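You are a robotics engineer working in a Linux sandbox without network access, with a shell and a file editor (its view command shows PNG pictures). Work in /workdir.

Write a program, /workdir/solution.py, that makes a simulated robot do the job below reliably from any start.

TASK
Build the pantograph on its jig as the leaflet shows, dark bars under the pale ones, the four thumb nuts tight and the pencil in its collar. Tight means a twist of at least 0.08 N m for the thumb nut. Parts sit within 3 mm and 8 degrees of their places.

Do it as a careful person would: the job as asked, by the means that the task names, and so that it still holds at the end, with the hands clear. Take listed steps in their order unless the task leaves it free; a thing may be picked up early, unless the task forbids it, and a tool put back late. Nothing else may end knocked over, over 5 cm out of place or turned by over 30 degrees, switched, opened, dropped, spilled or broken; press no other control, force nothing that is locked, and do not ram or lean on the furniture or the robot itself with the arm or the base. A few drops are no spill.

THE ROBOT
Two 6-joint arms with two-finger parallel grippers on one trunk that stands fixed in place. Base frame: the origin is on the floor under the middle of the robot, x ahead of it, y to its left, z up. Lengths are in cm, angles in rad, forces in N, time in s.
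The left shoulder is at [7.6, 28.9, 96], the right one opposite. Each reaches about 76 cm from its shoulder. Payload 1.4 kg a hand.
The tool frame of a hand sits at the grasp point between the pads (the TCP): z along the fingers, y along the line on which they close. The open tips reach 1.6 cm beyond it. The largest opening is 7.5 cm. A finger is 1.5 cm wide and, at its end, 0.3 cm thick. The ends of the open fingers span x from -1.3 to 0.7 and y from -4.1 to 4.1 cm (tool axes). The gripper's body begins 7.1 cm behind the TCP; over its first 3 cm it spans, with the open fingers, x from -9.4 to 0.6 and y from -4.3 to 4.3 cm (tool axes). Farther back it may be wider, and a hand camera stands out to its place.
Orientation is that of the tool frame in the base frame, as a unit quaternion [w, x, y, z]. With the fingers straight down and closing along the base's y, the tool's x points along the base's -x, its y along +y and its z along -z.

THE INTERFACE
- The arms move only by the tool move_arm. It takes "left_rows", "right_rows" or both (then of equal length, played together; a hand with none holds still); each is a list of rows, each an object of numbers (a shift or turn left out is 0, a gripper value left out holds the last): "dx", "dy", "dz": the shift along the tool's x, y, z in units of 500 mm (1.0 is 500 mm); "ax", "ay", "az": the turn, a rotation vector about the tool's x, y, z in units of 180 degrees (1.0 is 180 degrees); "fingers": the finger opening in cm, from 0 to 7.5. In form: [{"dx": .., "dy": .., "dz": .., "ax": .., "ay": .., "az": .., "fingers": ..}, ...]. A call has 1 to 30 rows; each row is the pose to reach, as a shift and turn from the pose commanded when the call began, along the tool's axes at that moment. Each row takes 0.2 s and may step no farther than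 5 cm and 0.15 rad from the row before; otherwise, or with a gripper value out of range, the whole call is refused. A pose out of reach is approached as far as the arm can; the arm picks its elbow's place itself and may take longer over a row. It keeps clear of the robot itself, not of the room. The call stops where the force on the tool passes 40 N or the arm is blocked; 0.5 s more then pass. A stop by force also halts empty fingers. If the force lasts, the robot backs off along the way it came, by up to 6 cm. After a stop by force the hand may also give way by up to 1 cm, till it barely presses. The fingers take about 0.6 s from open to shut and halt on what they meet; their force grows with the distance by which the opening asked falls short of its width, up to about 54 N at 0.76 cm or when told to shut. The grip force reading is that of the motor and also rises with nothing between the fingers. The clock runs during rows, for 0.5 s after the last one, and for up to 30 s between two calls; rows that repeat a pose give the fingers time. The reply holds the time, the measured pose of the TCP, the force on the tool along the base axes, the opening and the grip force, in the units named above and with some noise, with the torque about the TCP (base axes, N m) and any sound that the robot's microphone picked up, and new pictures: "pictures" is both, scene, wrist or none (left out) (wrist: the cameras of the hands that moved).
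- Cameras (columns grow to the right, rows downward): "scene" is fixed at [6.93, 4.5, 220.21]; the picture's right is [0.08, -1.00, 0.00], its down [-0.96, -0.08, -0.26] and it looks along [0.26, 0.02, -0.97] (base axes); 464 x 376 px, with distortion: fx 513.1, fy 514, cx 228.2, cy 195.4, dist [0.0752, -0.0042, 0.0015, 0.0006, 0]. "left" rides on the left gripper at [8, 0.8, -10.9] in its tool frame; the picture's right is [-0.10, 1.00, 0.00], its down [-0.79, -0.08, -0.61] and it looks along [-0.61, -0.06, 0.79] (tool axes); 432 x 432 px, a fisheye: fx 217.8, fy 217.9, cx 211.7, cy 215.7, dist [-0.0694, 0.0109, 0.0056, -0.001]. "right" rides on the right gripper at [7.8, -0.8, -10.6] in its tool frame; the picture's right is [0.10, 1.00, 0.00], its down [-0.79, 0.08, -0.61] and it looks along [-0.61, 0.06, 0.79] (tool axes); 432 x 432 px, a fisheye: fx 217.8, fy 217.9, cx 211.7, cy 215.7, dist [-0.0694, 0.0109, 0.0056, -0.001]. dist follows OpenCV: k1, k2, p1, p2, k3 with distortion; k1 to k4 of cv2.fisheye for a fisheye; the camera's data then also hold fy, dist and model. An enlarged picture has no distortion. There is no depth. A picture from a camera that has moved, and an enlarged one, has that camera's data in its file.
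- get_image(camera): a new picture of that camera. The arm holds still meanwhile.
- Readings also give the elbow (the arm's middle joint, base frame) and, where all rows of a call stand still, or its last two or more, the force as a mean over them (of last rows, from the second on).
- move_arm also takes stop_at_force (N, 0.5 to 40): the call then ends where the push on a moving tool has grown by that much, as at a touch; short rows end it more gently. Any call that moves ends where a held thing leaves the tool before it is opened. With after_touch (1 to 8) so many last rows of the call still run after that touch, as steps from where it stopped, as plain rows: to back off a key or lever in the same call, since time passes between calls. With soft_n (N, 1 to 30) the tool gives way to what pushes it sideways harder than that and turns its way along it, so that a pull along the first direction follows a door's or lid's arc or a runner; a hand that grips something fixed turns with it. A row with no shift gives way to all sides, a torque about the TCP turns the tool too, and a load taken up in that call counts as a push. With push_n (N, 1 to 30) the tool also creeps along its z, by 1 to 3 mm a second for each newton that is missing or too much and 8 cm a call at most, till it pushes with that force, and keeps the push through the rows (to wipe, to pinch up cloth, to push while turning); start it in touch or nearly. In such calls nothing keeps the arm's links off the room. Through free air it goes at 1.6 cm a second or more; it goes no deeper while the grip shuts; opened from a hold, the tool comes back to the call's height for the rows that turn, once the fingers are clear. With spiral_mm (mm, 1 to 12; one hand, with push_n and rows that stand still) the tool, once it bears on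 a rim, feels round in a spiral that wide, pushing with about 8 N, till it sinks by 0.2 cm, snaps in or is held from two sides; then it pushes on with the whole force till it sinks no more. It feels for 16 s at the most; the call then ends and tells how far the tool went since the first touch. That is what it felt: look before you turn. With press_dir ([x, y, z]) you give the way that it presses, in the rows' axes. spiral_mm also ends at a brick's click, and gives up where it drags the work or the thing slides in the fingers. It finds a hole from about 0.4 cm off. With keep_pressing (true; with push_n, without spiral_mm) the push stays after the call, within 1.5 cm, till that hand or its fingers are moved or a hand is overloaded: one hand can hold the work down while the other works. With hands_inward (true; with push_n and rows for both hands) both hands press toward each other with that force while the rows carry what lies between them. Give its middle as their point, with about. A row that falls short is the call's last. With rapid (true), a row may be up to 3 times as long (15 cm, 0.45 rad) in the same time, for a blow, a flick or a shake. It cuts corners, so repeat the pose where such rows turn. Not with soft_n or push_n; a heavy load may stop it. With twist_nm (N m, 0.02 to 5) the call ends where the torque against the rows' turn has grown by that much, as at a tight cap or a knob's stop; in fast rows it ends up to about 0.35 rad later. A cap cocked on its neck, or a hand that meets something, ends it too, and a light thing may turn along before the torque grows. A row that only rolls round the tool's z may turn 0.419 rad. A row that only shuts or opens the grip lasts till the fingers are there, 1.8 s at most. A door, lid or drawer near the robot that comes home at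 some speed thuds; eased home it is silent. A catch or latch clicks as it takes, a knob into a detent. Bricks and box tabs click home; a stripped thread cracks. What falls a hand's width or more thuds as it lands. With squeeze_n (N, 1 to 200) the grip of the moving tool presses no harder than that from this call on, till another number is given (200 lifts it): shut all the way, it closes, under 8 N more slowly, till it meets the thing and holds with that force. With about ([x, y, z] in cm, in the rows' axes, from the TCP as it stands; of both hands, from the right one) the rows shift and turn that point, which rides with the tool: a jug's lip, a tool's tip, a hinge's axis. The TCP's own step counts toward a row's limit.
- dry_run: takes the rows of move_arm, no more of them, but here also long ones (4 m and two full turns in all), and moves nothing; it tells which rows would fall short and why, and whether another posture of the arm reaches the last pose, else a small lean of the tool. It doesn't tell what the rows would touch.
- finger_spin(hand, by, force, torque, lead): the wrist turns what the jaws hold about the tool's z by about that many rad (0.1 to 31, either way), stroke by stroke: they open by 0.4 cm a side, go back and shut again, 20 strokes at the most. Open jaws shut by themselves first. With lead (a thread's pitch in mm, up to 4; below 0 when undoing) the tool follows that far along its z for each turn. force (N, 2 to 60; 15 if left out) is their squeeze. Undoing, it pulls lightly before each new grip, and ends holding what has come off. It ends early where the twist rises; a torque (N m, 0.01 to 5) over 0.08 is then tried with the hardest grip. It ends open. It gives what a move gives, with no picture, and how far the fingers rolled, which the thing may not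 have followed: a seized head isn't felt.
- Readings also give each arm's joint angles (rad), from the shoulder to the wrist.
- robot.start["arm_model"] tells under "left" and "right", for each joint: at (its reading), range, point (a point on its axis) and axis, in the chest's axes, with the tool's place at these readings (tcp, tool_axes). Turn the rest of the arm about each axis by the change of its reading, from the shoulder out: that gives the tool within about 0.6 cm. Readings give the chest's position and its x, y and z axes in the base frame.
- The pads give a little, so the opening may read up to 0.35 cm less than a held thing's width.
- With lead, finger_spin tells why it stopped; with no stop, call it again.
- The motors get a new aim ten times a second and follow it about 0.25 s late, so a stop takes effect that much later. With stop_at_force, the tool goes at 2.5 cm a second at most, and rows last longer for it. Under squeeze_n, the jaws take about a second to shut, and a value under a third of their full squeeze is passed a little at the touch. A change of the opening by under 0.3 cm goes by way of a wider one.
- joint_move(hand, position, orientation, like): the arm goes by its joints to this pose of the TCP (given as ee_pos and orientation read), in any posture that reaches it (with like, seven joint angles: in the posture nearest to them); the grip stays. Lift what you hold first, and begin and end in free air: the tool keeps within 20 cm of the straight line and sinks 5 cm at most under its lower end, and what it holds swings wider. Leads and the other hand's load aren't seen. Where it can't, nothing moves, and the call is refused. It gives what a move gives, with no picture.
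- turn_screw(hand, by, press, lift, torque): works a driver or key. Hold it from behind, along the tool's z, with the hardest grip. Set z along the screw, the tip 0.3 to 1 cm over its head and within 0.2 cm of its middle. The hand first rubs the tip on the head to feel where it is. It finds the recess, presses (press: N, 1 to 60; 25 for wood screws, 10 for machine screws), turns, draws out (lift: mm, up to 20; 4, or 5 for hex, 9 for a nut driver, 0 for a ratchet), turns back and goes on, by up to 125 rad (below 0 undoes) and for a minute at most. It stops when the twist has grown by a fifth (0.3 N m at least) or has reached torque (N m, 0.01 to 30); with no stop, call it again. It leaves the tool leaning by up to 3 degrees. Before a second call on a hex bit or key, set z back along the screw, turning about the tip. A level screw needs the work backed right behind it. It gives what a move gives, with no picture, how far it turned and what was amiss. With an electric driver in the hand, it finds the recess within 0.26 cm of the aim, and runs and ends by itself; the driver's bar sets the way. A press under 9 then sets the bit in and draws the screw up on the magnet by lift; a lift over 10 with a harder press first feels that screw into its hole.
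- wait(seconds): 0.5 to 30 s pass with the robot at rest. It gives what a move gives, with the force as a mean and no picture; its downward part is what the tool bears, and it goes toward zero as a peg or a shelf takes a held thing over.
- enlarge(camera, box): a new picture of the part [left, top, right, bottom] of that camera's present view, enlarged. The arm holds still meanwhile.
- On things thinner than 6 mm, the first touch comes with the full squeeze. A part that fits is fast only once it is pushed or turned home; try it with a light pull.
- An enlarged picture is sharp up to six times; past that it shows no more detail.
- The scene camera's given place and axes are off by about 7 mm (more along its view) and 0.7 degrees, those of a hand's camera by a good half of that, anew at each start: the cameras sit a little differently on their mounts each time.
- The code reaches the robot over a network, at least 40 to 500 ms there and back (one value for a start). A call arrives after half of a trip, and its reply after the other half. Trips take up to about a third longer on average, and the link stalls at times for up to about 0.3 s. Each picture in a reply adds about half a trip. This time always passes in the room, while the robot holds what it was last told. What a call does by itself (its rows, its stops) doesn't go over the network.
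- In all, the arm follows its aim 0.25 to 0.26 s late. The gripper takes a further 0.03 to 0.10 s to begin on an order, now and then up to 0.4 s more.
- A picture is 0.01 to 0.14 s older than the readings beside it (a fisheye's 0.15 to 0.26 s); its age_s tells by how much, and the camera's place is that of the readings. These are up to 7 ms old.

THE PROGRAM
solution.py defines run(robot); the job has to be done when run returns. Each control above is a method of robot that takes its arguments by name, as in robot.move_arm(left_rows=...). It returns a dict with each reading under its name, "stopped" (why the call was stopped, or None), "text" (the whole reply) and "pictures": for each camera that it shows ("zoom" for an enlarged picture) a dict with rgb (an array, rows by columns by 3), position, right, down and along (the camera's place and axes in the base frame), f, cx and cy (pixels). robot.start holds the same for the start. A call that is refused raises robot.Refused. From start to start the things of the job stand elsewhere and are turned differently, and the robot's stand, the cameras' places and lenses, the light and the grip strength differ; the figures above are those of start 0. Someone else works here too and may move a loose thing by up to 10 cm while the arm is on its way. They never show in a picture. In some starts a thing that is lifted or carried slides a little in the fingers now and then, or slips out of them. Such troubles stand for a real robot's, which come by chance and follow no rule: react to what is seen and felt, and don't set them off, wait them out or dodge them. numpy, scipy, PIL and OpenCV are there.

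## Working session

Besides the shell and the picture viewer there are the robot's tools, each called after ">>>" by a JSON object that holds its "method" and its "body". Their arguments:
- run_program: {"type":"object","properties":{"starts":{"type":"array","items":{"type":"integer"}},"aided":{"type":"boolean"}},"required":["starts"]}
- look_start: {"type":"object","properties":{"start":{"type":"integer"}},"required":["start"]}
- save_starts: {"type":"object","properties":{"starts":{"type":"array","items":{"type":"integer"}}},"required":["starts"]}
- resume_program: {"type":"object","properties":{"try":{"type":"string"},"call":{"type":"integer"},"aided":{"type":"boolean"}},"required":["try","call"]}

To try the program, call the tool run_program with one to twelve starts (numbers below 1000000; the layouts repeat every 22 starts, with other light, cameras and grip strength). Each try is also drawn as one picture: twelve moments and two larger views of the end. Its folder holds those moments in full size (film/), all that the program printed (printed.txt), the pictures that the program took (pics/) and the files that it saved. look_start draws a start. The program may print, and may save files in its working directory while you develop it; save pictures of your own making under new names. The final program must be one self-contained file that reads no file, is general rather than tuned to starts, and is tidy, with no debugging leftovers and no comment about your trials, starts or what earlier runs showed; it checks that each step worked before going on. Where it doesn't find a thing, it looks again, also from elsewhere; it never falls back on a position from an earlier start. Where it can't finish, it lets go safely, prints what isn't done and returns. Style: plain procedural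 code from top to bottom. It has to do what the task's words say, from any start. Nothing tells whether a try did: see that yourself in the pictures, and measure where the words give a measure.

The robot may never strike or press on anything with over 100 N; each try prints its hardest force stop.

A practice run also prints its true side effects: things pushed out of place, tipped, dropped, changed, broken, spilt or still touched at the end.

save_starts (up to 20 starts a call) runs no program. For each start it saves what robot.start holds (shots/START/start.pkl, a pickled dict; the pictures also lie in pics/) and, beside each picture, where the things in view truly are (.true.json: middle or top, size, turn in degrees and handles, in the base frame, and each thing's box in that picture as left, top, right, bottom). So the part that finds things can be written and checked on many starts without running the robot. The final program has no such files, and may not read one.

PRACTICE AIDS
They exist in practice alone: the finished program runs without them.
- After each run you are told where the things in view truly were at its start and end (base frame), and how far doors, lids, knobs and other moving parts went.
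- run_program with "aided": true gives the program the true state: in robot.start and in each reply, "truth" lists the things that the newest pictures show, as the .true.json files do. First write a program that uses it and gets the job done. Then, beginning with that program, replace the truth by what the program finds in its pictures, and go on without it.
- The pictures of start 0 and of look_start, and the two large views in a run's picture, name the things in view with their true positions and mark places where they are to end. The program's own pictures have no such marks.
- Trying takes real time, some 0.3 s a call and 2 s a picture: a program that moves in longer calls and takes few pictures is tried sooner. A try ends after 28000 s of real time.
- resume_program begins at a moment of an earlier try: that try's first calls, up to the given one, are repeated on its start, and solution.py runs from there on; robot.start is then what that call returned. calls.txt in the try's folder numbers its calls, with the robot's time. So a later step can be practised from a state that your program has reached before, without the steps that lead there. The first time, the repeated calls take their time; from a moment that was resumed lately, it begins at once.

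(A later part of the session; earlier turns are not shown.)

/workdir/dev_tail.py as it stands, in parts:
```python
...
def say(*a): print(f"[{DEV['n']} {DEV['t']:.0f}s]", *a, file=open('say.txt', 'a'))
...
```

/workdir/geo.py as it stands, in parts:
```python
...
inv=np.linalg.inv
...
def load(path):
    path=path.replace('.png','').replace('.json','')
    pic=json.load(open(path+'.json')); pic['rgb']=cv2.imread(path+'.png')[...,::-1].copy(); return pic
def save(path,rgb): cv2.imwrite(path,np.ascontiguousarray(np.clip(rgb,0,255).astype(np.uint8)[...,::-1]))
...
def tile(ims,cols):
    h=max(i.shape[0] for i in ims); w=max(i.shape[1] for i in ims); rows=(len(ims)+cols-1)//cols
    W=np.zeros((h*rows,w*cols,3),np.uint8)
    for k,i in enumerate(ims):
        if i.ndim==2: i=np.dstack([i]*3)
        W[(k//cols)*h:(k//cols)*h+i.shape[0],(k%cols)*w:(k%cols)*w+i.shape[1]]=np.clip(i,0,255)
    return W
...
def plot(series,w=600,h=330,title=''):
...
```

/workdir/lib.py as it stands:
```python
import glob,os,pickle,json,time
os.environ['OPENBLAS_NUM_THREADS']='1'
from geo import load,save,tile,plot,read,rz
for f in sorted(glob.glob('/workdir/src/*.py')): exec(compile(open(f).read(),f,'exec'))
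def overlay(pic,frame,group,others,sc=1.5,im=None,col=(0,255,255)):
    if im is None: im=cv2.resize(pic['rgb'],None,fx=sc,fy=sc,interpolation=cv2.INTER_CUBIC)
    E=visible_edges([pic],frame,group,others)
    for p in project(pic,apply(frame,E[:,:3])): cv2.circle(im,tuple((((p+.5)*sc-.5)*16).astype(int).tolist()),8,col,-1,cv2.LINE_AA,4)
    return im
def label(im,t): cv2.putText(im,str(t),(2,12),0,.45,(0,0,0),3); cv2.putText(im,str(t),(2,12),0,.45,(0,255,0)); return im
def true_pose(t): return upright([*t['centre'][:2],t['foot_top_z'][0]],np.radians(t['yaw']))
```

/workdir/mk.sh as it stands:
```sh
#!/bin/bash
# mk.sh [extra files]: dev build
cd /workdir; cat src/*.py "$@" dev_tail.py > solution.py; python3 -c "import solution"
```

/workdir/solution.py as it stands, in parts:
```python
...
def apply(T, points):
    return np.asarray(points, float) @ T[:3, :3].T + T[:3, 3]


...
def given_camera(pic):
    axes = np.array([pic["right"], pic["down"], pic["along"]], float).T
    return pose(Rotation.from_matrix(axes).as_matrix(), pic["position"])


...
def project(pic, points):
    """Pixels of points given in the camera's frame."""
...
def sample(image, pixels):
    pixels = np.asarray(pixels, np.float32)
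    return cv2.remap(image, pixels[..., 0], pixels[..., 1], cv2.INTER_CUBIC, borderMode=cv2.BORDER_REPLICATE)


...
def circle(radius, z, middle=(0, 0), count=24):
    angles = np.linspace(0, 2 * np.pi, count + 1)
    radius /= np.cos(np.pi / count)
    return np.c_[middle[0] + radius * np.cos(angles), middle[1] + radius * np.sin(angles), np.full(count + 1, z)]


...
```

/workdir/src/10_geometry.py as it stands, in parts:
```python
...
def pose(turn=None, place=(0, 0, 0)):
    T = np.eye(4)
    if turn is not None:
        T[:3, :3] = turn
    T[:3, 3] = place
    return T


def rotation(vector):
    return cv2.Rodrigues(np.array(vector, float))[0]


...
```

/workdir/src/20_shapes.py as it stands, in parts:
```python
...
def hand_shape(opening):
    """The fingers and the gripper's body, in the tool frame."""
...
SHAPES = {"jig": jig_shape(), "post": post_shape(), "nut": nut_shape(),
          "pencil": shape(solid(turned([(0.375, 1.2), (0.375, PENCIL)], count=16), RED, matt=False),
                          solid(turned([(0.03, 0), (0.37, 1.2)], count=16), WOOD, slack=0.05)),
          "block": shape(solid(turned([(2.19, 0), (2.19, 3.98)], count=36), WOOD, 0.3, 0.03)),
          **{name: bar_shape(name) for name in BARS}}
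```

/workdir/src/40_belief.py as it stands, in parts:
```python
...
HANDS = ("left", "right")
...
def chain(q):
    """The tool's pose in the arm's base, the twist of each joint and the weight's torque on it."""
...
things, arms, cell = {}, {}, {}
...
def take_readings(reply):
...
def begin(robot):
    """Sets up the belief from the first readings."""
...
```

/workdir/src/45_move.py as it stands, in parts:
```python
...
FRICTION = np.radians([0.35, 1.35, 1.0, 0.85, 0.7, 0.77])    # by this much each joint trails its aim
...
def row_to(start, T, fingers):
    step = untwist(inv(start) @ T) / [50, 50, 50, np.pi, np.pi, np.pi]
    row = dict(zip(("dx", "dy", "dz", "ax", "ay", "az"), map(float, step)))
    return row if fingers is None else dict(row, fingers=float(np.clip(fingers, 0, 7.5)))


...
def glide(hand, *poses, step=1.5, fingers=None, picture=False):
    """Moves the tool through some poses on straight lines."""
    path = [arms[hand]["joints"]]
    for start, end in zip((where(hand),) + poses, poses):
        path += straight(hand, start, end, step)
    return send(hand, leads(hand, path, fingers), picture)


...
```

```bash
cd /workdir; grep -v '^left\|^chest\|_elbow\|joints allow\|^t:\|_ft_torque\|finger_force' runs/009_start0/say.txt | cut -c1-420; for s in 4 1; do echo; grep 'home\|hover\|lowered\|seated\|pushed\|spun\|post (\|STOP\|wall' runs/009_start$s/say.txt| cut -c1-220; done
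```

```text
[4 6s]   obs right right met 0.64 d [-0.43  0.26  1.14] [ 0.1 -0.1 -0.2] chi 4.2 sd [0.024 0.008 0.052] at [ 27.71 -41.76  95.61]
[5 12s]   obs right jig met 0.51 d [-0.06 -0.49 -0.43] [-1.7  1.1 -2.6] chi 1.2 sd [0.016 0.022 0.035] at [45.71 -2.99 74.  ]
[6 15s]   obs right jig met 0.55 d [ 0.25  0.1  -0.09] [-0.4 -0.6 -0.3] chi 2.3 sd [0.02  0.018 0.029] at [45.73 -2.99 74.  ]
[7 20s]   obs right jig met 0.76 d [ 0.16 -0.05  0.11] [-0.3  0.2  0.3] chi 2.6 sd [0.012 0.016 0.019] at [45.73 -3.01 74.  ]
[8 25s]   obs right jig met 0.73 d [-0.09  0.07 -0.17] [-0.3 -0.3  0.2] chi 1.7 sd [0.019 0.025 0.036] at [45.76 -3.01 74.  ]
[9 25s]   obs right post 3 met 0.64 d [-0.27  0.47 -0.04] [0.  0.2 0.3] chi 1.8 sd [0.009 0.031 0.087] at [ 42.25 -26.76  74.  ]
[11 28s]   obs right post 3 met 0.75 d [ 0.05 -0.07  0.07] [-0.   0.1 -0.3] chi 1.2 sd [0.007 0.032 0.065] at [ 42.25 -26.75  74.  ]
[13 31s]   obs right post 3 met 0.70 d [-0.04 -0.    0.01] [0.  0.1 0.1] chi 0.8 sd [0.007 0.03  0.048] at [ 42.24 -26.75  74.  ]
[15 36s]   home right 2 nudges 0.8 from [ 0.36 -0.03  0.19] to [-0.02  0.03  0.09] [ 0.1  0.1 -0. ]
[16 37s] gripped lag [-0.1 -0.9  0.3 -0.3  0.2 -0.3] F [ 2.7 -0.8 -0.1] w 1.48
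[18 40s]   obs right post 3 met 0.64 d [-0.05 -0.02 -0.  ] [0.  0.3 1.8] chi 0.8 sd [0.008 0.035 0.066] at [ 42.27 -26.65  83.85]
[18 40s] truth ([42.1, -26.7], [83.8, 88.4], -129.0, 0) in hand [ 0.037  0.042 -0.089 -0.006  0.001 -0.031]
[19 44s]   obs right jig met 0.76 d [0.2  0.18 0.02] [-0.   0.1 -0.4] chi 2.3 sd [0.011 0.014 0.018] at [45.61 -3.02 74.  ]
[21 47s]   obs right jig met 0.70 d [-0.16 -0.05  0.03] [ 0.  -0.1  0.3] chi 3.1 sd [0.009 0.012 0.014] at [45.63 -3.03 74.  ]
[23 50s]   obs right jig met 0.69 d [-0.06 -0.06  0.01] [-0.  -0.1  0.2] chi 2.5 sd [0.009 0.012 0.013] at [45.62 -3.03 74.  ]
[24 50s]   obs right post 3 met 0.39 d [-0.    0.03 -0.06] [-0.2  0.1 -0.1] chi 1.1 sd [0.009 0.038 0.064] at [37.98 -3.32 76.33]
[26 55s]   home right 2 nudges 0.4 from [ 0.09  0.25 -0.43] to [-0.09 -0.1  -0.29] [-0.8 -0.1  0.2]
[28 55s]   obs right jig met 0.69 d [-0.04  0.03  0.06] [0.1 0.  0. ] chi 1.7 sd [0.008 0.012 0.012] at [45.61 -3.02 74.  ]
[28 55s]   home right 0 nudges 0.9 from [-0.06 -0.07 -0.26] to [-0.06 -0.07 -0.26] [-0.7 -0.1  0.2]
[28 55s] hover [0.057 0.067 0.256] goal [38.076 -3.065 75.902] truth ([38.2, -3.0], [76.1, 80.6], -92.0, 0)
[29 59s] lowered [-0.065 -0.029  0.004] lag [ 0.2  1.   0.3 -0.3 -0.3  0.4] F [0.2 0.  2.1] w 1.48 truth ([38.1, -3.1], [75.9, 80.4], -92.0, 0)
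[31 62s] seated [ 0.019  0.093 -0.008] lag [ 0.1  1.1  0.3 -0.5  0.5  0.3] F [-0.5 -0.7  5.3] w 1.48 truth ([38.2, -3.0], [75.2, 79.8], -92.0, 1)
[33 66s]   obs right jig met 0.71 d [ 0.04 -0.03 -0.03] [-0.  -0.1  0. ] chi 0.6 sd [0.011 0.014 0.015] at [45.61 -3.02 74.  ]
[34 66s]   obs right post 3 met 0.60 d [-0.07 -0.    0.12] [-0.1  0.2 -2.4] chi 2.0 sd [0.016 0.049 0.089] at [38.1  -3.   75.27]
[34 66s] post ([38.2, -3.0], [75.2, 79.7], -92.0, 0)
[35 71s]   obs right jig met 0.67 d [ 0.03 -0.03 -0.18] [-0.3 -0.  -0.1] chi 1.8 sd [0.015 0.024 0.026] at [45.63 -3.03 74.  ]
[36 71s]   obs right nut 3 met 0.44 d [ 0.08 -0.07 -0.06] [0.  0.  0.1] chi 0.7 sd [0.031 0.009 0.078] at [29.92 -2.91 74.  ]
[38 75s]   obs right nut 3 met 0.34 d [-0.1  -0.03 -0.05] [0.  0.1 0.1] chi 1.2 sd [0.036 0.009 0.06 ] at [29.92 -2.91 74.  ]
[40 78s]   obs right nut 3 met 0.33 d [-0.14 -0.01 -0.05] [ 0.   0.1 -0.1] chi 1.2 sd [0.041 0.01  0.053] at [29.92 -2.91 74.  ]
[48 94s]   home right 8 nudges 1.0 from [0.26 0.24 0.01] to [0.13 0.12 0.07] [ 0.1 -0.  -0. ]
[49 95s] gripped lag [-0.2 -0.5  0.4 -1.8 -0.3 -0.3] F [0.8 0.8 1.3] w 2.07
[51 98s]   obs right nut 3 met 0.29 d [ 0.   -0.04  0.09] [-0.1  0.5 -0. ] chi 0.9 sd [0.046 0.019 0.059] at [29.88 -3.01 83.85]
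[51 98s] truth ([30.0, -2.9], [83.8, 85.2], -134.0, 0) in hand [-0.122 -0.029 -0.071 -0.002  0.001  0.003]
[52 102s]   obs right jig met 0.61 d [ 0.01  0.05 -0.05] [ 0.   0.1 -0. ] chi 0.8 sd [0.012 0.016 0.024] at [45.68 -3.04 74.  ]
[53 104s]   obs right jig met 0.68 d [-0.02 -0.03  0.03] [-0.  -0.1  0.1] chi 1.3 sd [0.01  0.013 0.017] at [45.68 -3.04 74.  ]
[54 104s]   obs right post 3 met 0.36 d [ 0.04 -0.05  0.05] [0.1 0.1 0.2] chi 1.7 sd [0.027 0.025 0.066] at [38.13 -3.   75.28]
[55 107s]   obs right jig met 0.66 d [-0.03  0.03 -0.01] [-0. -0.  0.] chi 0.7 sd [0.01  0.013 0.016] at [45.68 -3.04 74.  ]
[56 107s]   obs right post 3 met 0.43 d [ 0.04 -0.04  0.06] [-0.  -0.   0.2] chi 1.5 sd [0.028 0.025 0.061] at [38.12 -3.01 75.29]
[57 107s]   obs right nut 3 met 0.33 d [ 0.02 -0.05  0.11] [-0.2  0.5  0.1] chi 1.2 sd [0.045 0.019 0.058] at [37.97 -3.12 80.18]
[58 110s]   home right 1 nudges 0.9 from [ 0.16  0.09 -0.39] to [-0.06 -0.05 -0.19] [-0.3  0.1 -0.2]
[59 110s]   obs right jig met 0.66 d [-0.02  0.06  0.  ] [ 0. -0. -0.] chi 1.9 sd [0.009 0.012 0.016] at [45.68 -3.04 74.  ]
[60 110s]   obs right post 3 met 0.42 d [ 0.04 -0.01  0.05] [-0.1 -0.   0.1] chi 2.0 sd [0.026 0.023 0.057] at [38.11 -3.02 75.31]
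[68 126s]   home right 8 nudges 2.9 from [-0.05 -0.05 -0.15] to [-0.23 -0.19 -0.37] [-1.   0.7 -1.1]
[68 126s] hover [0.225 0.189 0.366] goal [38.127 -3.033 79.808] truth ([38.4, -2.7], [80.2, 81.6], -142.0, 1)
[69 129s] lowered [-0.028  0.016 -0.226] lag [ 0.1  0.7  0.3 -0.3 -0.3  0.3] F [ 1.4  0.  -0.4] w 2.07 truth ([38.2, -2.9], [79.6, 81.0], -142.0, 0)
[71 132s] pushed [-0.064 -0.021 -0.438] lag [ 0.1  0.7  0.5 -0.7 -0.5  0.3] F [-1.  -2.2  2.2] w 2.07 truth ([38.1, -3.0], [79.4, 80.9], -142.0, 0)
[72 134s] pushed [-0.012 -0.043 -0.441] lag [ 0.2  0.8  0.7 -0.8 -0.3  0.3] F [1.9 1.8 4. ] w 2.07 truth ([38.1, -3.0], [79.4, 80.8], -142.0, 0)
[73 167s] None t: 166.8
right_ee_pos: [37.06, -2.88, 81.92]
right_orientation: [-0.028, 0.111, 0.993, -0.002]
right_ft_force: [3.4, 1.6, -0.2]
right_mean force: [2.44, 1.61, 0.45]
right_grip_width: 7.5
right_joint angles: [0.625, 0.815, 0.0, 1.337, 1.033, 1.536, 0.846]
fingers rolled: 3.002
strokes: 3
[75 167s] spun 3 ([38.2, -3.0], [79.4, 80.8], 61.0, 0) ([38.2, -3.0], [75.2, 79.7], -90.0, 0)
[76 240s] STOPPED finger_spin the grip shut on nothing
[76 240s] the grip shut on nothing t: 240.0
right_ee_pos: [38.49, -2.95, 82.77]
right_orientation: [-0.007, 0.034, 0.999, 0.022]
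right_ft_force: [1.1, 1.0, 1.6]
right_mean force: [1.26, 0.74, 2.14]
right_grip_width: 0.0
right_joint angles: [0.611, 0.81, 0.0, 1.302, 1.014, 1.527, 0.679]
fingers rolled: 3.613
strokes: 5
stopped: the grip shut on nothing
[78 240s] spun 6 ([37.2, -2.6], [79.1, 81.1], -136.0, 14) ([37.8, -2.8], [75.1, 80.1], -91.0, 14)
[79 244s] STOPPED finger_spin the jaws are shut, and hold nothing
[79 244s] the jaws are shut, and hold nothing t: 243.5
right_ee_pos: [38.49, -2.96, 82.77]
right_orientation: [-0.007, 0.034, 0.999, 0.021]
right_ft_force: [1.9, 0.4, 1.3]
right_mean force: [1.25, 0.71, 1.85]
right_grip_width: 0.0
right_joint angles: [0.611, 0.81, 0.0, 1.302, 1.014, 1.527, 0.679]
fingers rolled: 0.0
strokes: 0
stopped: the jaws are shut, and hold nothing
[81 244s] spun 12 ([37.2, -2.6], [79.1, 81.1], -136.0, 14) ([37.8, -2.8], [75.1, 80.1], -90.0, 14)
[82 247s] STOPPED finger_spin the jaws are shut, and hold nothing
[82 247s] the jaws are shut, and hold nothing t: 247.0
right_ee_pos: [38.48, -2.96, 82.77]
right_orientation: [-0.007, 0.034, 0.999, 0.021]
right_ft_force: [2.5, 0.7, 1.4]
right_mean force: [1.17, 0.54, 1.94]
right_grip_width: 0.0
right_joint angles: [0.611, 0.81, 0.0, 1.304, 1.014, 1.527, 0.679]
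fingers rolled: 0.0
strokes: 0
stopped: the jaws are shut, and hold nothing
[84 247s] spun 25 ([37.2, -2.6], [79.1, 81.1], -136.0, 14) ([37.8, -2.8], [75.2, 80.1], -90.0, 14)
[85 250s] STOPPED finger_spin the jaws are shut, and hold nothing
[85 250s] the jaws are shut, and hold nothing t: 250.4
right_ee_pos: [38.47, -2.97, 82.77]
right_orientation: [-0.007, 0.034, 0.999, 0.021]
right_ft_force: [1.6, 0.7, 1.0]
right_mean force: [1.43, 0.56, 1.9]
right_grip_width: 0.0
right_joint angles: [0.611, 0.81, 0.0, 1.304, 1.014, 1.527, 0.679]
fingers rolled: 0.0
strokes: 0
stopped: the jaws are shut, and hold nothing
[87 250s] spun 25 ([37.2, -2.6], [79.1, 81.1], -136.0, 14) ([37.8, -2.8], [75.2, 80.1], -90.0, 14)
[88 253s] t: 253.0
right_ee_pos: [38.46, -3.15, 86.79]
right_orientation: [-0.013, 0.035, 0.999, 0.017]
right_ft_force: [-0.6, 0.0, -0.6]
right_grip_width: 0.0
right_joint angles: [0.609, 0.778, 0.0, 1.197, 1.166, 1.527, 0.679]
[88 253s] wall 460.4375536441803 cpu 2.747648533

[18 36s]   home right 5 nudges 0.5 from [ 0.36 -0.1   0.16] to [ 0.06 -0.05  0.03] [-0.1  0.1  0. ]
[32 58s]   home right 5 nudges 0.7 from [ 0.18  0.03 -0.41] to [-0.14 -0.14 -0.34] [-0.4  0.6 -0.8]
[35 60s]   home right 1 nudges 0.8 from [-0.06 -0.01 -0.34] to [-0.18 -0.08 -0.35] [-0.2  0.6 -0.1]
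[35 60s] hover [0.179 0.078 0.353] goal [37.946 -3.032 75.899] truth ([38.3, -3.0], [76.2, 80.9], -91.0, 2)
[36 62s] lowered [ 0.    -0.066 -0.075] lag [-0.1  0.9 -0.4 -0.3  0.3  0.3] F [-2.4 -1.7  1. ] w 1.48 truth ([38.1, -3.1], [75.9, 80.5], -91.0, 1)
[38 64s] seated [ 0.084  0.049 -0.073] lag [-0.1  1.1  0.3 -0.4 -0.2  0.3] F [-1.8 -1.   2.8] w 1.48 truth ([38.1, -3.0], [75.2, 79.8], -91.0, 1)
[41 68s] post ([38.2, -3.0], [75.2, 79.7], -91.0, 0)
[51 84s]   home right 4 nudges 0.5 from [0.23 0.08 0.12] to [ 0.04  0.06 -0.06] [-0.1 -0.   0.4]
[68 110s]   home right 8 nudges 1.3 from [ 0.12  0.16 -0.4 ] to [-0.05 -0.07 -0.34] [-0.4  0.8  0.1]
[73 115s]   home right 3 nudges 0.7 from [-0.04 -0.04 -0.35] to [-0.12 -0.12 -0.32] [-0.6  1.   0. ]
[73 115s] hover [0.119 0.116 0.324] goal [38.007 -2.98  79.8  ] truth ([38.4, -2.9], [80.0, 81.5], 101.0, 1)
[74 117s] lowered [-0.071  0.048 -0.264] lag [ 0.1  0.6 -0.4  0.5  0.4 -0.3] F [-0.4 -1.6 -0.3] w 1.99 truth ([38.2, -3.0], [79.5, 80.9], 101.0, 1)
[76 119s] pushed [-0.002  0.092 -0.377] lag [ 0.2  0.7  0.6 -0.6 -0.3  0.5] F [ 1.4 -0.1  4.9] w 1.98 truth ([38.2, -3.0], [79.4, 80.9], 101.0, 1)
[77 121s] pushed [ 0.01   0.079 -0.386] lag [ 0.2  0.8  0.7 -0.8 -0.3  0.3] F [0.8 0.9 5. ] w 1.98 truth ([38.2, -3.0], [79.4, 80.9], 101.0, 1)
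[80 138s] spun 3 ([38.2, -3.0], [79.4, 80.8], -59.0, 0) ([38.2, -3.0], [75.2, 79.7], -90.0, 0)
[81 192s] STOPPED finger_spin the grip shut on nothing
[83 192s] spun 6 ([34.7, -0.2], [75.6, 78.5], -101.0, 88) ([37.2, -0.7], [76.0, 77.9], -101.0, 88)
[84 195s] STOPPED finger_spin the jaws are shut, and hold nothing
[86 195s] spun 12 ([34.7, -0.2], [75.6, 78.5], -101.0, 88) ([37.2, -0.7], [76.0, 77.9], -101.0, 88)
[87 197s] STOPPED finger_spin the jaws are shut, and hold nothing
[89 197s] spun 25 ([34.7, -0.2], [75.6, 78.5], -101.0, 88) ([37.2, -0.7], [76.0, 77.9], -101.0, 88)
[90 199s] STOPPED finger_spin the jaws are shut, and hold nothing
[92 199s] spun 25 ([34.7, -0.2], [75.6, 78.5], -101.0, 88) ([37.2, -0.7], [76.0, 77.9], -101.0, 88)
[93 201s] wall 390.91268253326416 cpu 2.866916543

[13 28s]   home right 0 nudges 0.9 from [0.11 0.09 0.06] to [0.11 0.09 0.06] [-0.  -0.4 -0.2]
[26 48s]   home right 4 nudges 0.9 from [-0.32  0.01 -0.63] to [-0.15 -0.05 -0.26] [-0.2  0.   0.1]
[29 50s]   home right 1 nudges 0.5 from [-0.16 -0.06 -0.26] to [-0.11 -0.13 -0.29] [-0.4 -0.1 -0.4]
[29 50s] hover [0.108 0.129 0.294] goal [33.345 -2.967 75.902] truth ([33.3, -3.0], [76.0, 80.6], 90.0, 0)
[30 52s] lowered [-0.012  0.046  0.071] lag [ 0.1  1.1 -0.4 -0.4 -0.3 -0.3] F [-2.6 -1.8  0.3] w 1.49 truth ([33.3, -3.0], [75.8, 80.4], 90.0, 0)
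[32 54s] seated [0.02  0.029 0.146] lag [ 0.3  1.1  0.8 -1.3  0.5  0.4] F [ 0.1 -0.7  5.8] w 1.49 truth ([33.2, -3.0], [75.2, 79.7], 90.0, 0)
[35 58s] post ([33.2, -3.0], [75.2, 79.7], 90.0, 0)
[45 75s]   home right 4 nudges 0.4 from [0.13 0.02 0.06] to [-0.03  0.01 -0.05] [ 0.   0.1 -0. ]
[58 96s]   home right 4 nudges 0.5 from [ 0.25  0.2  -0.17] to [-0.12 -0.11 -0.36] [-0.5  0.5  0.5]
[60 96s]   home right 0 nudges 0.8 from [-0.11 -0.13 -0.39] to [-0.11 -0.13 -0.39] [-0.6  0.6  0.5]
[60 96s] hover [0.11  0.133 0.395] goal [33.267 -2.962 79.819] truth ([33.2, -3.0], [80.3, 81.7], -111.0, 1)
[61 98s] lowered [-0.102 -0.045 -0.148] lag [-0.2  0.6 -0.3  0.2  0.3  0.3] F [-1.8 -1.3 -0.1] w 1.95 truth ([33.0, -3.2], [79.6, 81.1], -111.0, 1)
[63 100s] pushed [-0.039  0.195 -0.363] lag [ 0.   0.6  0.7 -0.3 -0.2  0.3] F [1.3 0.1 2.2] w 1.95 truth ([33.1, -3.0], [79.4, 80.9], -112.0, 1)
[64 102s] pushed [-0.031  0.21  -0.374] lag [ 0.1  0.8  0.6 -0.8 -0.3  0.3] F [2.1 2.1 4.2] w 1.95 truth ([33.1, -3.0], [79.4, 80.9], -112.0, 1)
[67 118s] spun 3 ([33.2, -3.0], [79.4, 80.8], 82.0, 0) ([33.2, -3.0], [75.2, 79.7], 88.0, 0)
[70 146s] spun 6 ([39.3, -0.7], [75.6, 78.5], 124.0, 89) ([37.1, -2.1], [76.0, 77.9], -63.0, 89)
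[71 151s] STOPPED finger_spin the jaws are shut, and hold nothing
[73 151s] spun 12 ([39.3, -0.7], [75.6, 78.5], 124.0, 89) ([37.1, -2.1], [76.0, 77.9], -63.0, 89)
[74 153s] STOPPED finger_spin the jaws are shut, and hold nothing
[76 153s] spun 25 ([39.3, -0.7], [75.6, 78.5], 124.0, 89) ([37.1, -2.1], [76.0, 77.9], -63.0, 89)
[77 156s] STOPPED finger_spin the jaws are shut, and hold nothing
[79 156s] spun 25 ([39.3, -0.7], [75.6, 78.5], 124.0, 89) ([37.1, -2.1], [76.0, 77.9], -63.0, 89)
[80 157s] wall 325.5285940170288 cpu 2.630327477
```

```bash
cd /workdir; cat > ov.py <<'EOF'
# python3 ov.py run cols scale n1 n2 ... (n or n:name ; prefix r = raw)
from lib import *
import sys
def load_log(run):
    L=pickle.load(open(f'/workdir/runs/{run}/log.pkl','rb')); P={}
    for l in L:
        if l['k']=='call': P.update(l['pics'])
    return L,P
def dec(p): return dict(p,rgb=cv2.imdecode(p['rgb'],1))
def shp(kind,op): return hand_shape(round(op,2)) if kind=='hand' else SHAPES[kind]
def parts(l): return [(shp(*l['scene'][l['name']][:2]),pose())],[(shp(k,o),T) for n,(k,o,T) in l['scene'].items() if n!=l['name']]
def gam(im): return np.clip(255*(im/255.)**.7,0,255).astype(np.uint8)
if __name__=='__main__':
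    cols=int(sys.argv[2]); sc=float(sys.argv[3]); ims=[]; L,P=load_log(sys.argv[1])
    for a in sys.argv[4:]:
        if 'start' in a: L,P=load_log(a); continue
        raw=a[0]=='r'; n,_,nm=a.lstrip('r').partition(':'); n=int(n)
        ls=[l for l in L if l['k']=='obs' and l['n']==n and nm in l['name']]
        if raw or not ls:
            for k in P:
                if k.split('_')[0]==str(n): ims.append(label(cv2.resize(gam(dec(P[k])['rgb']),None,fx=sc,fy=sc,interpolation=cv2.INTER_CUBIC if sc>1 else cv2.INTER_AREA),k))
            continue
        l=ls[-1]; p=dec(P[l['pics'][-1]]); g,o=parts(l); p['rgb']=gam(p['rgb'])
        ims.append(label(overlay(p,l['found'],g,o,sc),f"{n} {l['name']} {l['met']:.2f}"))
    save('/workdir/tmp/a.png',tile(ims,cols))
EOF
python3 ov.py 009_start0 4 1.1 4 18 24 56 38 51 57 r70; head -1 runs/009_start*/say.txt
cat > t7.py <<'EOF'
from ov import *
for s in (0,4):
  L,P=load_log(f'009_start{s}')
  for l in L:
    if l['k']=='send' and l['nudge']:
        a=np.array([x[0] for x in l['aims']]); want=a[1]-a[0]; m=abs(want)>1e-4
        print(l['n'],' '.join(f"j{j}: lead {np.degrees(a[1]-l['q0'])[j]:.2f} want {np.degrees(a[1]-l['q0']-np.sign(want)*FRICTION)[j]:.2f} got {np.degrees(l['q']-l['q0'])[j]:.2f} |" for j in np.flatnonzero(m)),'others',np.degrees(l['q']-l['q0'])[~m].round(2))
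EOF
python3 t7.py
```

```text
==> runs/009_start0/say.txt <==
[4 6s]   obs right right met 0.64 d [-0.43  0.26  1.14] [ 0.1 -0.1 -0.2] chi 4.2 sd [0.024 0.008 0.052] at [ 27.71 -41.76  95.61]

==> runs/009_start1/say.txt <==
[4 6s]   obs right right met 0.72 d [ 0.21 -0.53 -0.2 ] [ 0.2 -0.1  0.3] chi 2.1 sd [0.014 0.007 0.03 ] at [ 27.57 -42.37  95.78]

==> runs/009_start4/say.txt <==
[4 6s]   obs right right met 0.58 d [ 0.06  0.29 -0.09] [ 0.2 -0.1 -0.1] chi 1.3 sd [0.021 0.008 0.045] at [ 27.96 -41.58  95.63]
14 j1: lead -1.87 want -0.52 got -0.12 | j3: lead -1.41 want -0.56 got -0.24 | j5: lead -1.51 want -0.74 got -0.59 | others [ 0.    0.03 -0.05]
15 j1: lead -2.05 want -0.70 got -0.31 | j3: lead -1.36 want -0.51 got -0.52 | j4: lead 0.79 want 0.09 got 0.15 | others [-0.03  0.04  0.03]
25 j0: lead 0.56 want 0.21 got 0.05 | j1: lead 1.45 want 0.10 got 0.02 | j3: lead -1.75 want -0.90 got -0.88 | others [0.26 0.   0.07]
26 j3: lead -1.10 want -0.25 got -0.27 | j4: lead -1.03 want -0.33 got -0.42 | others [-0.01 -0.02  0.05 -0.01]
41 j1: lead -1.62 want -0.27 got -0.10 | j3: lead -1.55 want -0.70 got -0.08 | j5: lead -1.08 want -0.31 got -0.20 | others [0.09 0.02 0.  ]
42 j1: lead -1.65 want -0.30 got -0.04 | j3: lead -1.68 want -0.83 got -0.15 | j4: lead 0.92 want 0.22 got 0.00 | others [-0.01  0.04 -0.01]
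43 j1: lead -1.73 want -0.38 got -0.05 | j3: lead -1.74 want -0.89 got -0.15 | j4: lead 1.04 want 0.34 got 0.10 | others [-0.1   0.05  0.  ]
44 j3: lead -1.91 want -1.06 got -0.11 | j4: lead -1.16 want -0.46 got -0.30 | others [ 0.01 -0.    0.02  0.01]
45 j3: lead -2.00 want -1.15 got -0.01 | j5: lead 1.10 want 0.33 got 0.16 | others [ 0.04  0.   -0.01  0.01]
46 j3: lead -2.16 want -1.31 got -0.00 | others [ 0.02  0.   -0.01  0.01  0.  ]
47 j3: lead -2.33 want -1.48 got -0.13 | j5: lead -1.11 want -0.34 got -0.18 | others [-0.01 -0.03  0.07  0.01]
48 j3: lead -2.46 want -1.61 got -0.00 | others [-0.02  0.    0.   -0.01  0.11]
58 j3: lead -1.56 want -0.71 got -0.98 | j5: lead -1.17 want -0.40 got -0.31 | others [ 0.02 -0.02  0.4   0.01]
61 j1: lead -1.72 want -0.37 got -0.02 | j5: lead -0.89 want -0.12 got 0.01 | others [ 0.03  0.11  0.01 -0.08]
62 j1: lead -2.00 want -0.65 got -0.12 | j3: lead -1.01 want -0.16 got -0.50 | j5: lead -1.63 want -0.86 got -0.64 | others [-0.03  0.24  0.05]
63 j1: lead -2.23 want -0.88 got -0.03 | j3: lead 1.41 want 0.56 got 0.83 | j5: lead 1.36 want 0.59 got 0.24 | others [-0.02 -0.02 -0.04]
64 j1: lead -2.47 want -1.12 got -0.04 | j3: lead -1.55 want -0.70 got -0.51 | j5: lead 1.38 want 0.61 got 0.40 | others [0.04 0.02 0.01]
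65 j1: lead -2.68 want -1.33 got -0.09 | j3: lead -1.20 want -0.35 got -0.00 | j5: lead -1.31 want -0.54 got -0.45 | others [ 0.01 -0.01 -0.04]
66 j1: lead -2.77 want -1.42 got -0.50 | j3: lead -1.34 want -0.49 got -0.26 | j5: lead -1.18 want -0.41 got -0.49 | others [ 0.02  0.05 -0.  ]
67 j1: lead 1.72 want 0.37 got 0.12 | others [-0.02  0.22 -0.    0.01 -0.03]
68 j3: lead -1.04 want -0.19 got -0.44 | j5: lead 1.14 want 0.37 got 0.28 | others [-0.   -0.   -0.01 -0.02]
14 j1: lead -1.93 want -0.58 got -0.25 | j3: lead -1.36 want -0.51 got -0.69 | j4: lead -0.83 want -0.13 got -0.17 | others [-0.04  0.07 -0.02]
15 j1: lead -1.95 want -0.60 got -0.15 | j3: lead 1.39 want 0.54 got 0.71 | others [-0.09 -0.   -0.04  0.01]
16 j1: lead -1.94 want -0.59 got -0.60 | j3: lead -1.48 want -0.63 got -0.54 | j5: lead 1.17 want 0.40 got 0.51 | others [0.09 0.   0.02]
17 j1: lead 1.88 want 0.53 got 0.93 | j5: lead -1.46 want -0.69 got -0.32 | others [-0.02  0.06 -0.05 -0.01]
18 j1: lead -2.23 want -0.88 got -0.47 | j5: lead -1.23 want -0.46 got -0.42 | others [ 0.04 -0.02  0.02 -0.03]
28 j3: lead -1.63 want -0.78 got -0.66 | j4: lead 1.06 want 0.36 got 0.25 | j5: lead -1.04 want -0.27 got -0.41 | others [ 0.   -0.01  0.01]
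29 j1: lead 1.43 want 0.08 got 0.06 | j3: lead -1.09 want -0.24 got -0.28 | j4: lead 0.88 want 0.18 got 0.07 | others [-0.01 -0.08 -0.05]
30 j3: lead 1.35 want 0.50 got 0.47 | others [ 0.03 -0.   -0.01 -0.06  0.06]
31 j5: lead -1.21 want -0.44 got -0.34 | others [ 0.01  0.02 -0.02 -0.02 -0.04]
32 j5: lead -1.26 want -0.49 got -0.24 | others [ 0.01  0.01  0.   -0.03  0.04]
35 j3: lead -1.15 want -0.30 got -0.32 | j4: lead 0.81 want 0.11 got 0.17 | j5: lead 1.74 want 0.97 got 0.92 | others [-0.   -0.04  0.  ]
48 j1: lead -1.80 want -0.45 got -0.20 | j3: lead -1.16 want -0.31 got -0.26 | j5: lead 1.34 want 0.57 got 0.50 | others [0.01 0.14 0.12]
49 j1: lead -1.86 want -0.51 got 0.00 | j3: lead -1.07 want -0.22 got -0.01 | j4: lead -0.89 want -0.19 got -0.10 | others [-0.03 -0.01 -0.01]
50 j1: lead -2.10 want -0.75 got -0.47 | j3: lead -1.18 want -0.33 got -0.39 | j4: lead -0.90 want -0.20 got -0.04 | others [0.01 0.02 0.01]
51 j3: lead 1.25 want 0.40 got 0.53 | j5: lead 0.97 want 0.20 got 0.02 | others [-0.07  0.06 -0.03 -0.02]
61 j3: lead -1.60 want -0.75 got -0.97 | j5: lead 1.46 want 0.69 got 0.42 | others [ 0.07 -0.02  0.04  0.  ]
62 j3: lead 1.30 want 0.45 got 0.89 | j5: lead -1.15 want -0.38 got -0.21 | others [-0.02 -0.   -0.01 -0.01]
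63 j3: lead -1.58 want -0.73 got -0.97 | others [ 0.    0.06 -0.08  0.    0.01]
64 j3: lead 1.47 want 0.62 got 0.77 | others [ 0.01 -0.02  0.    0.    0.  ]
65 j3: lead -1.30 want -0.45 got -0.58 | others [-0.01  0.02 -0.03  0.03 -0.01]
66 j3: lead 1.25 want 0.40 got 0.41 | j5: lead 1.13 want 0.36 got 0.30 | others [-0.02 -0.01  0.02 -0.02]
67 j3: lead -1.08 want -0.23 got -0.41 | j5: lead 0.99 want 0.22 got 0.23 | others [ 0.06  0.02 -0.02  0.01]
68 j3: lead 1.31 want 0.46 got 0.44 | j5: lead -1.47 want -0.70 got -0.56 | others [-0.01  0.    0.   -0.  ]
71 j3: lead -1.14 want -0.29 got -0.16 | others [ 0.01  0.03 -0.05 -0.01  0.01]
72 j3: lead -1.02 want -0.17 got -0.18 | j5: lead -0.90 want -0.13 got -0.03 | others [ 0.01  0.01 -0.01  0.07]
73 j3: lead 1.08 want 0.23 got 0.15 | others [-0.01 -0.01  0.02 -0.07 -0.  ]
```

View /workdir/tmp/a.png

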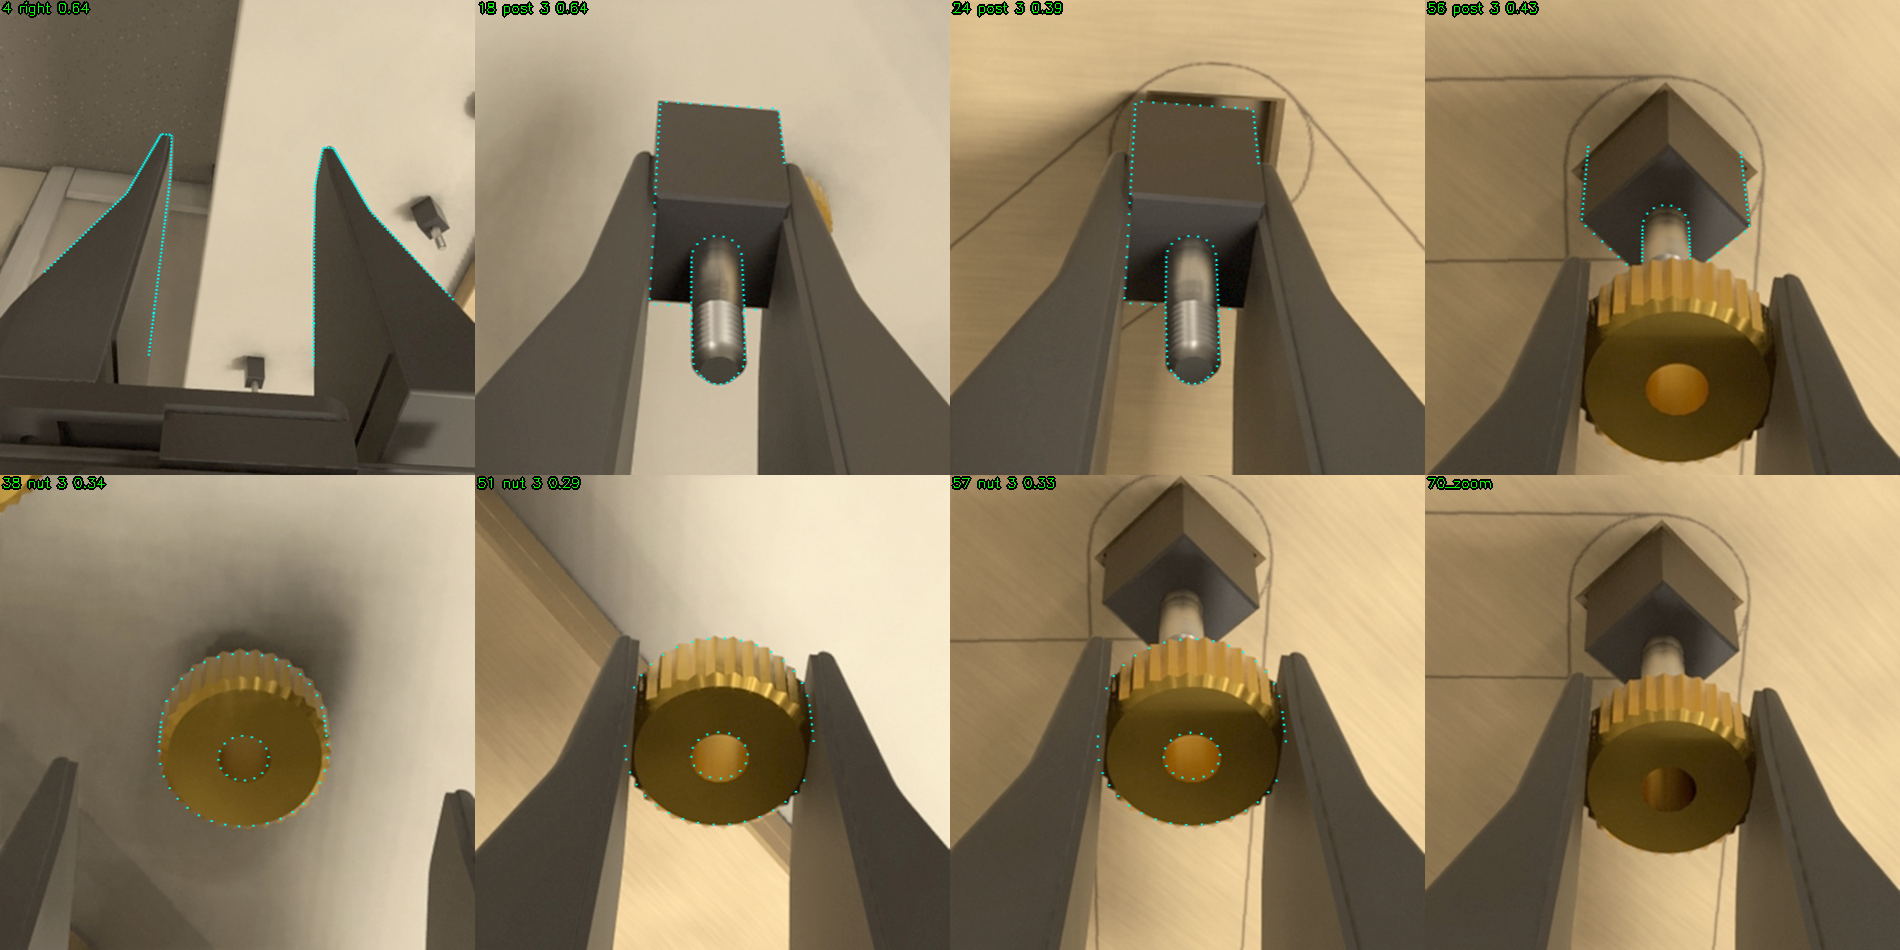

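```bash
cd /workdir; cat > e2.py <<'EOF'

def run(robot):
    begin(robot)
    for h, s in (('left', 1), ('right', -1)): glide(h, pose(rotation([0, np.pi, 0]), [44, 33 * s, 92]), step=4)
    A = {h: arms[h]['aim'].copy() for h in HANDS}; out = []
    d = np.radians([.1, .1, -.1, .1, .1, .1])
    for k in list(range(1, 90)) + list(range(90, 0, -1)) + list(range(0, 60)):
        rows = {}
        for h in HANDS:
            q = A[h] + d * k * (1.5 if h == 'right' else 3) * ([1, -1, -1, -1, 1, 1] if h == 'left' else 1)
            rows[h + '_rows'] = [row_to(chain(arms[h]['aim'])[0], chain(q)[0], None)]; arms[h]['aim'] = q
        r = robot.move_arm(**rows); take_readings(r); out.append([[arms[h]['aim'], arms[h]['joints']] for h in HANDS])
    np.save('ramp.npy', out)
EOF
./mk.sh e2.py
```

```text
(no output)
```

>>> {"method": "run_program", "body": {"starts": [0], "aided": true}}

```text
start 0: the program ran to its end; ended at 268 s after 241 calls; force stops 0; side effects: none; picture: runs/010_start0/film.png
truly, at the start (base frame, cm): pantograph jig middle [45.7, -3.0, 76.5], turned -90.0 degrees; pivot post middle [61.1, -36.0, 76.3], turned 0.0 degrees; pivot post middle [27.4, -21.7, 76.3], turned -33.0 degrees; pivot post middle [61.8, -16.8, 76.3], turned 169.0 degrees; pivot post middle [42.0, -26.7, 76.3], turned -129.0 degrees; long dark bar middle [39.1, 29.3, 75.7], turned 10.0 degrees; short dark bar middle [37.5, 39.2, 75.7], turned 10.0 degrees; short pale bar middle [40.0, 24.4, 75.7], turned 10.0 degrees; long pale bar middle [38.3, 34.3, 76.4], turned 10.0 degrees; red pencil stub middle [59.7, -26.3, 78.7], turned 117.0 degrees; thumb nut middle [30.1, -8.2, 74.7], turned 99.0 degrees; thumb nut middle [33.5, -25.4, 74.7], turned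 -172.0 degrees; thumb nut middle [48.8, -29.0, 74.7], turned -79.0 degrees; thumb nut middle [30.0, -2.9, 74.7], turned -134.0 degrees; bar rest middle [38.7, 31.8, 74.7], turned -80.0 degrees
truly, at the end (base frame, cm): pantograph jig middle [45.7, -3.0, 76.5], turned -90.0 degrees; pivot post middle [61.1, -36.0, 76.3], turned 0.0 degrees; pivot post middle [27.4, -21.7, 76.3], turned -33.0 degrees; pivot post middle [61.8, -16.8, 76.3], turned 169.0 degrees; pivot post middle [42.0, -26.7, 76.3], turned -129.0 degrees; long dark bar middle [39.1, 29.3, 75.7], turned 10.0 degrees; short dark bar middle [37.5, 39.2, 75.7], turned 10.0 degrees; short pale bar middle [40.0, 24.4, 75.7], turned 10.0 degrees; long pale bar middle [38.3, 34.3, 76.4], turned 10.0 degrees; red pencil stub middle [59.7, -26.3, 78.7], turned 117.0 degrees; thumb nut middle [30.1, -8.2, 74.7], turned 99.0 degrees; thumb nut middle [33.5, -25.4, 74.7], turned -172.0 degrees; thumb nut middle [48.8, -29.0, 74.7], turned -79.0 degrees; thumb nut middle [30.0, -2.9, 74.7], turned -134.0 degrees; address label middle [49.2, 54.5, 81.5], turned -90.0 degrees; pencil block middle [59.7, -26.4, 76.0], turned 117.0 degrees
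```

```bash
cd /workdir; cat runs/010_start0/say.txt; cat > t7.py <<'EOF'
from lib import *
D=np.degrees(np.load('runs/010_start0/ramp.npy')); ims=[]
for h in (1,0):
  for j in range(6):
    a,q=D[:,h,0,j],D[:,h,1,j]
    ims.append(plot([(q[s],(a-q)[s]) for s in (slice(0,90),slice(89,180),slice(179,None))],600,260,f'h{h} j{j}'))
save('tmp/a.png',tile(ims,3))
EOF
python3 t7.py
```

```text
[241 268s] wall 409.1779110431671 cpu 1.345109783
```

View /workdir/tmp/a.png

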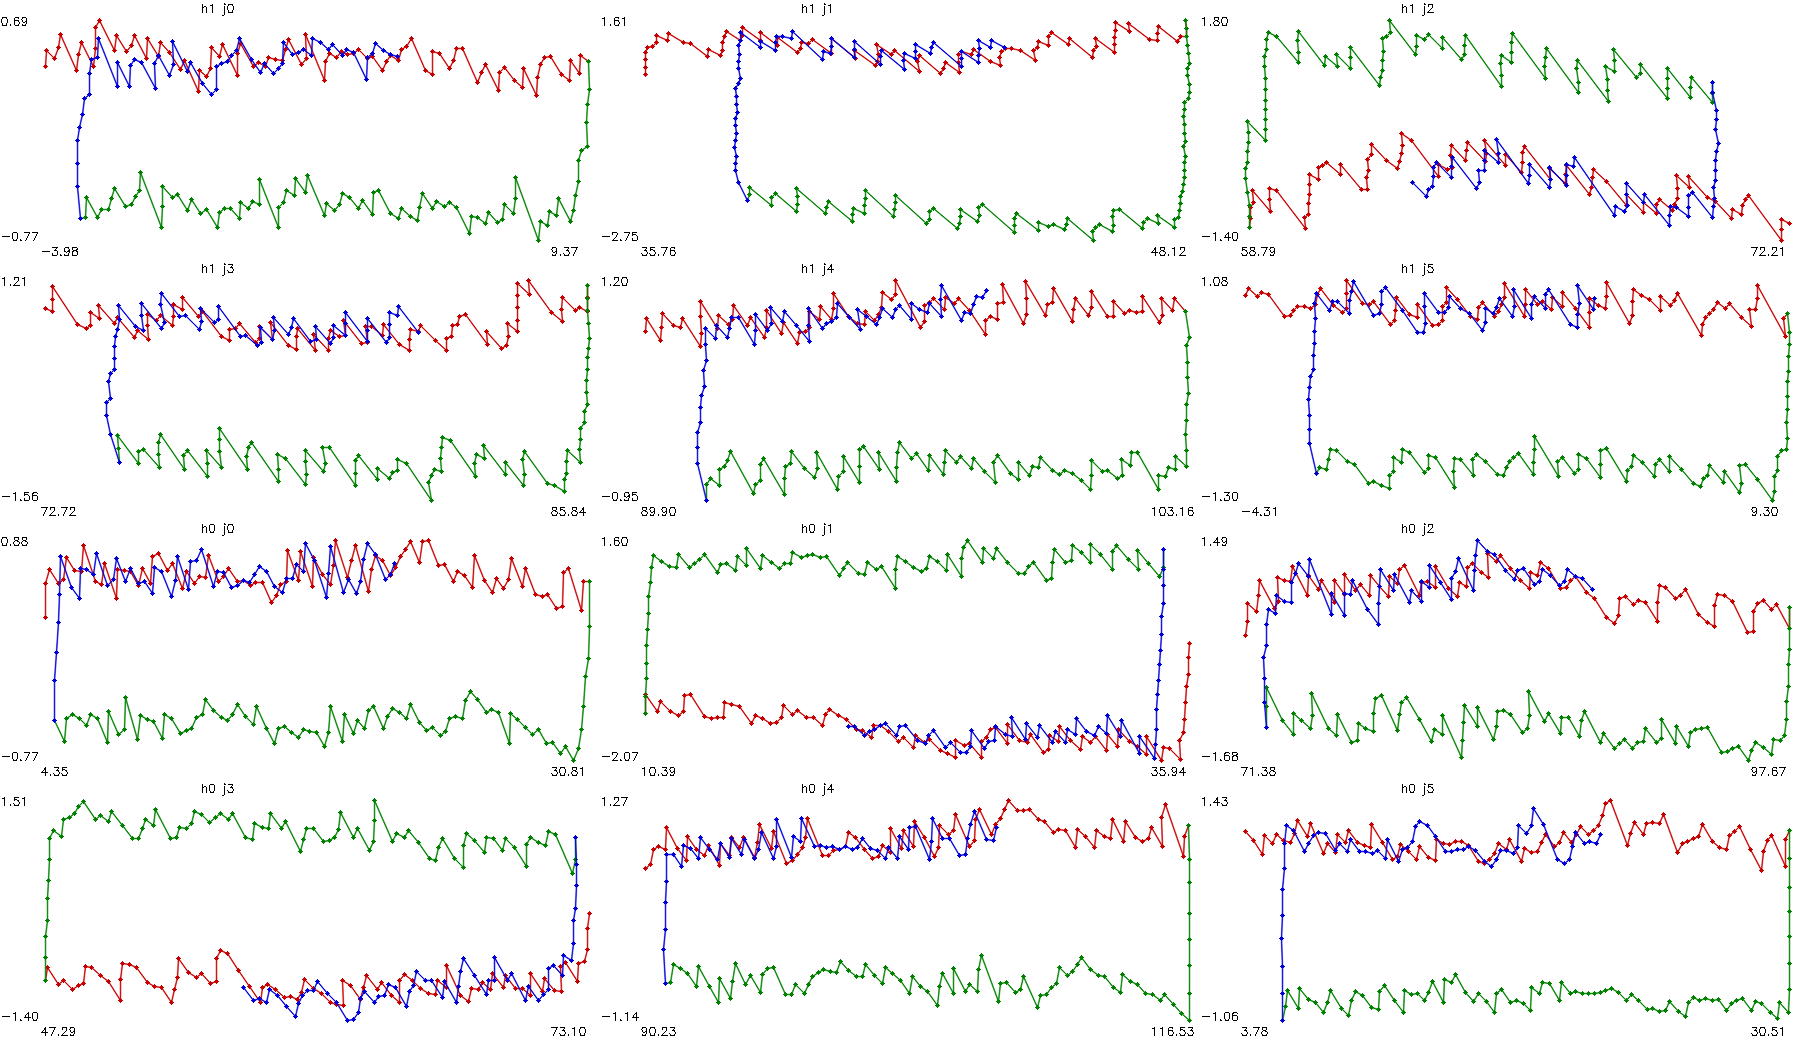

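```bash
cd /workdir
cat > t7.py <<'EOF'
from lib import *
ims=[]
for i in range(22):
    s=pickle.load(open(f'shots/{i}/start.pkl','rb')); p=s['pictures']['scene']; j=json.load(open(f'shots/{i}/pics/000_scene.true.json'))['things'][0]
    sc=3.6; xs=j['centre'][0]+40-np.arange(250)/sc; ys=j['centre'][1]+40-np.arange(320)/sc
    X,Y=np.meshgrid(xs,ys,indexing='ij'); im=sample(p['rgb'],project(p,apply(inv(given_camera(p)),np.stack([X,Y,X*0+74],-1))))
    for a in range(9):
        for b in range(10): cv2.circle(im,(int(b*10*sc),int(a*10*sc)),2 if a==b==4 else 1,(0,0,255),-1)
    ims.append(label(im,i))
save('tmp/a.png',tile(ims,6))
EOF
python3 t7.py
```

```text
(no output)
```

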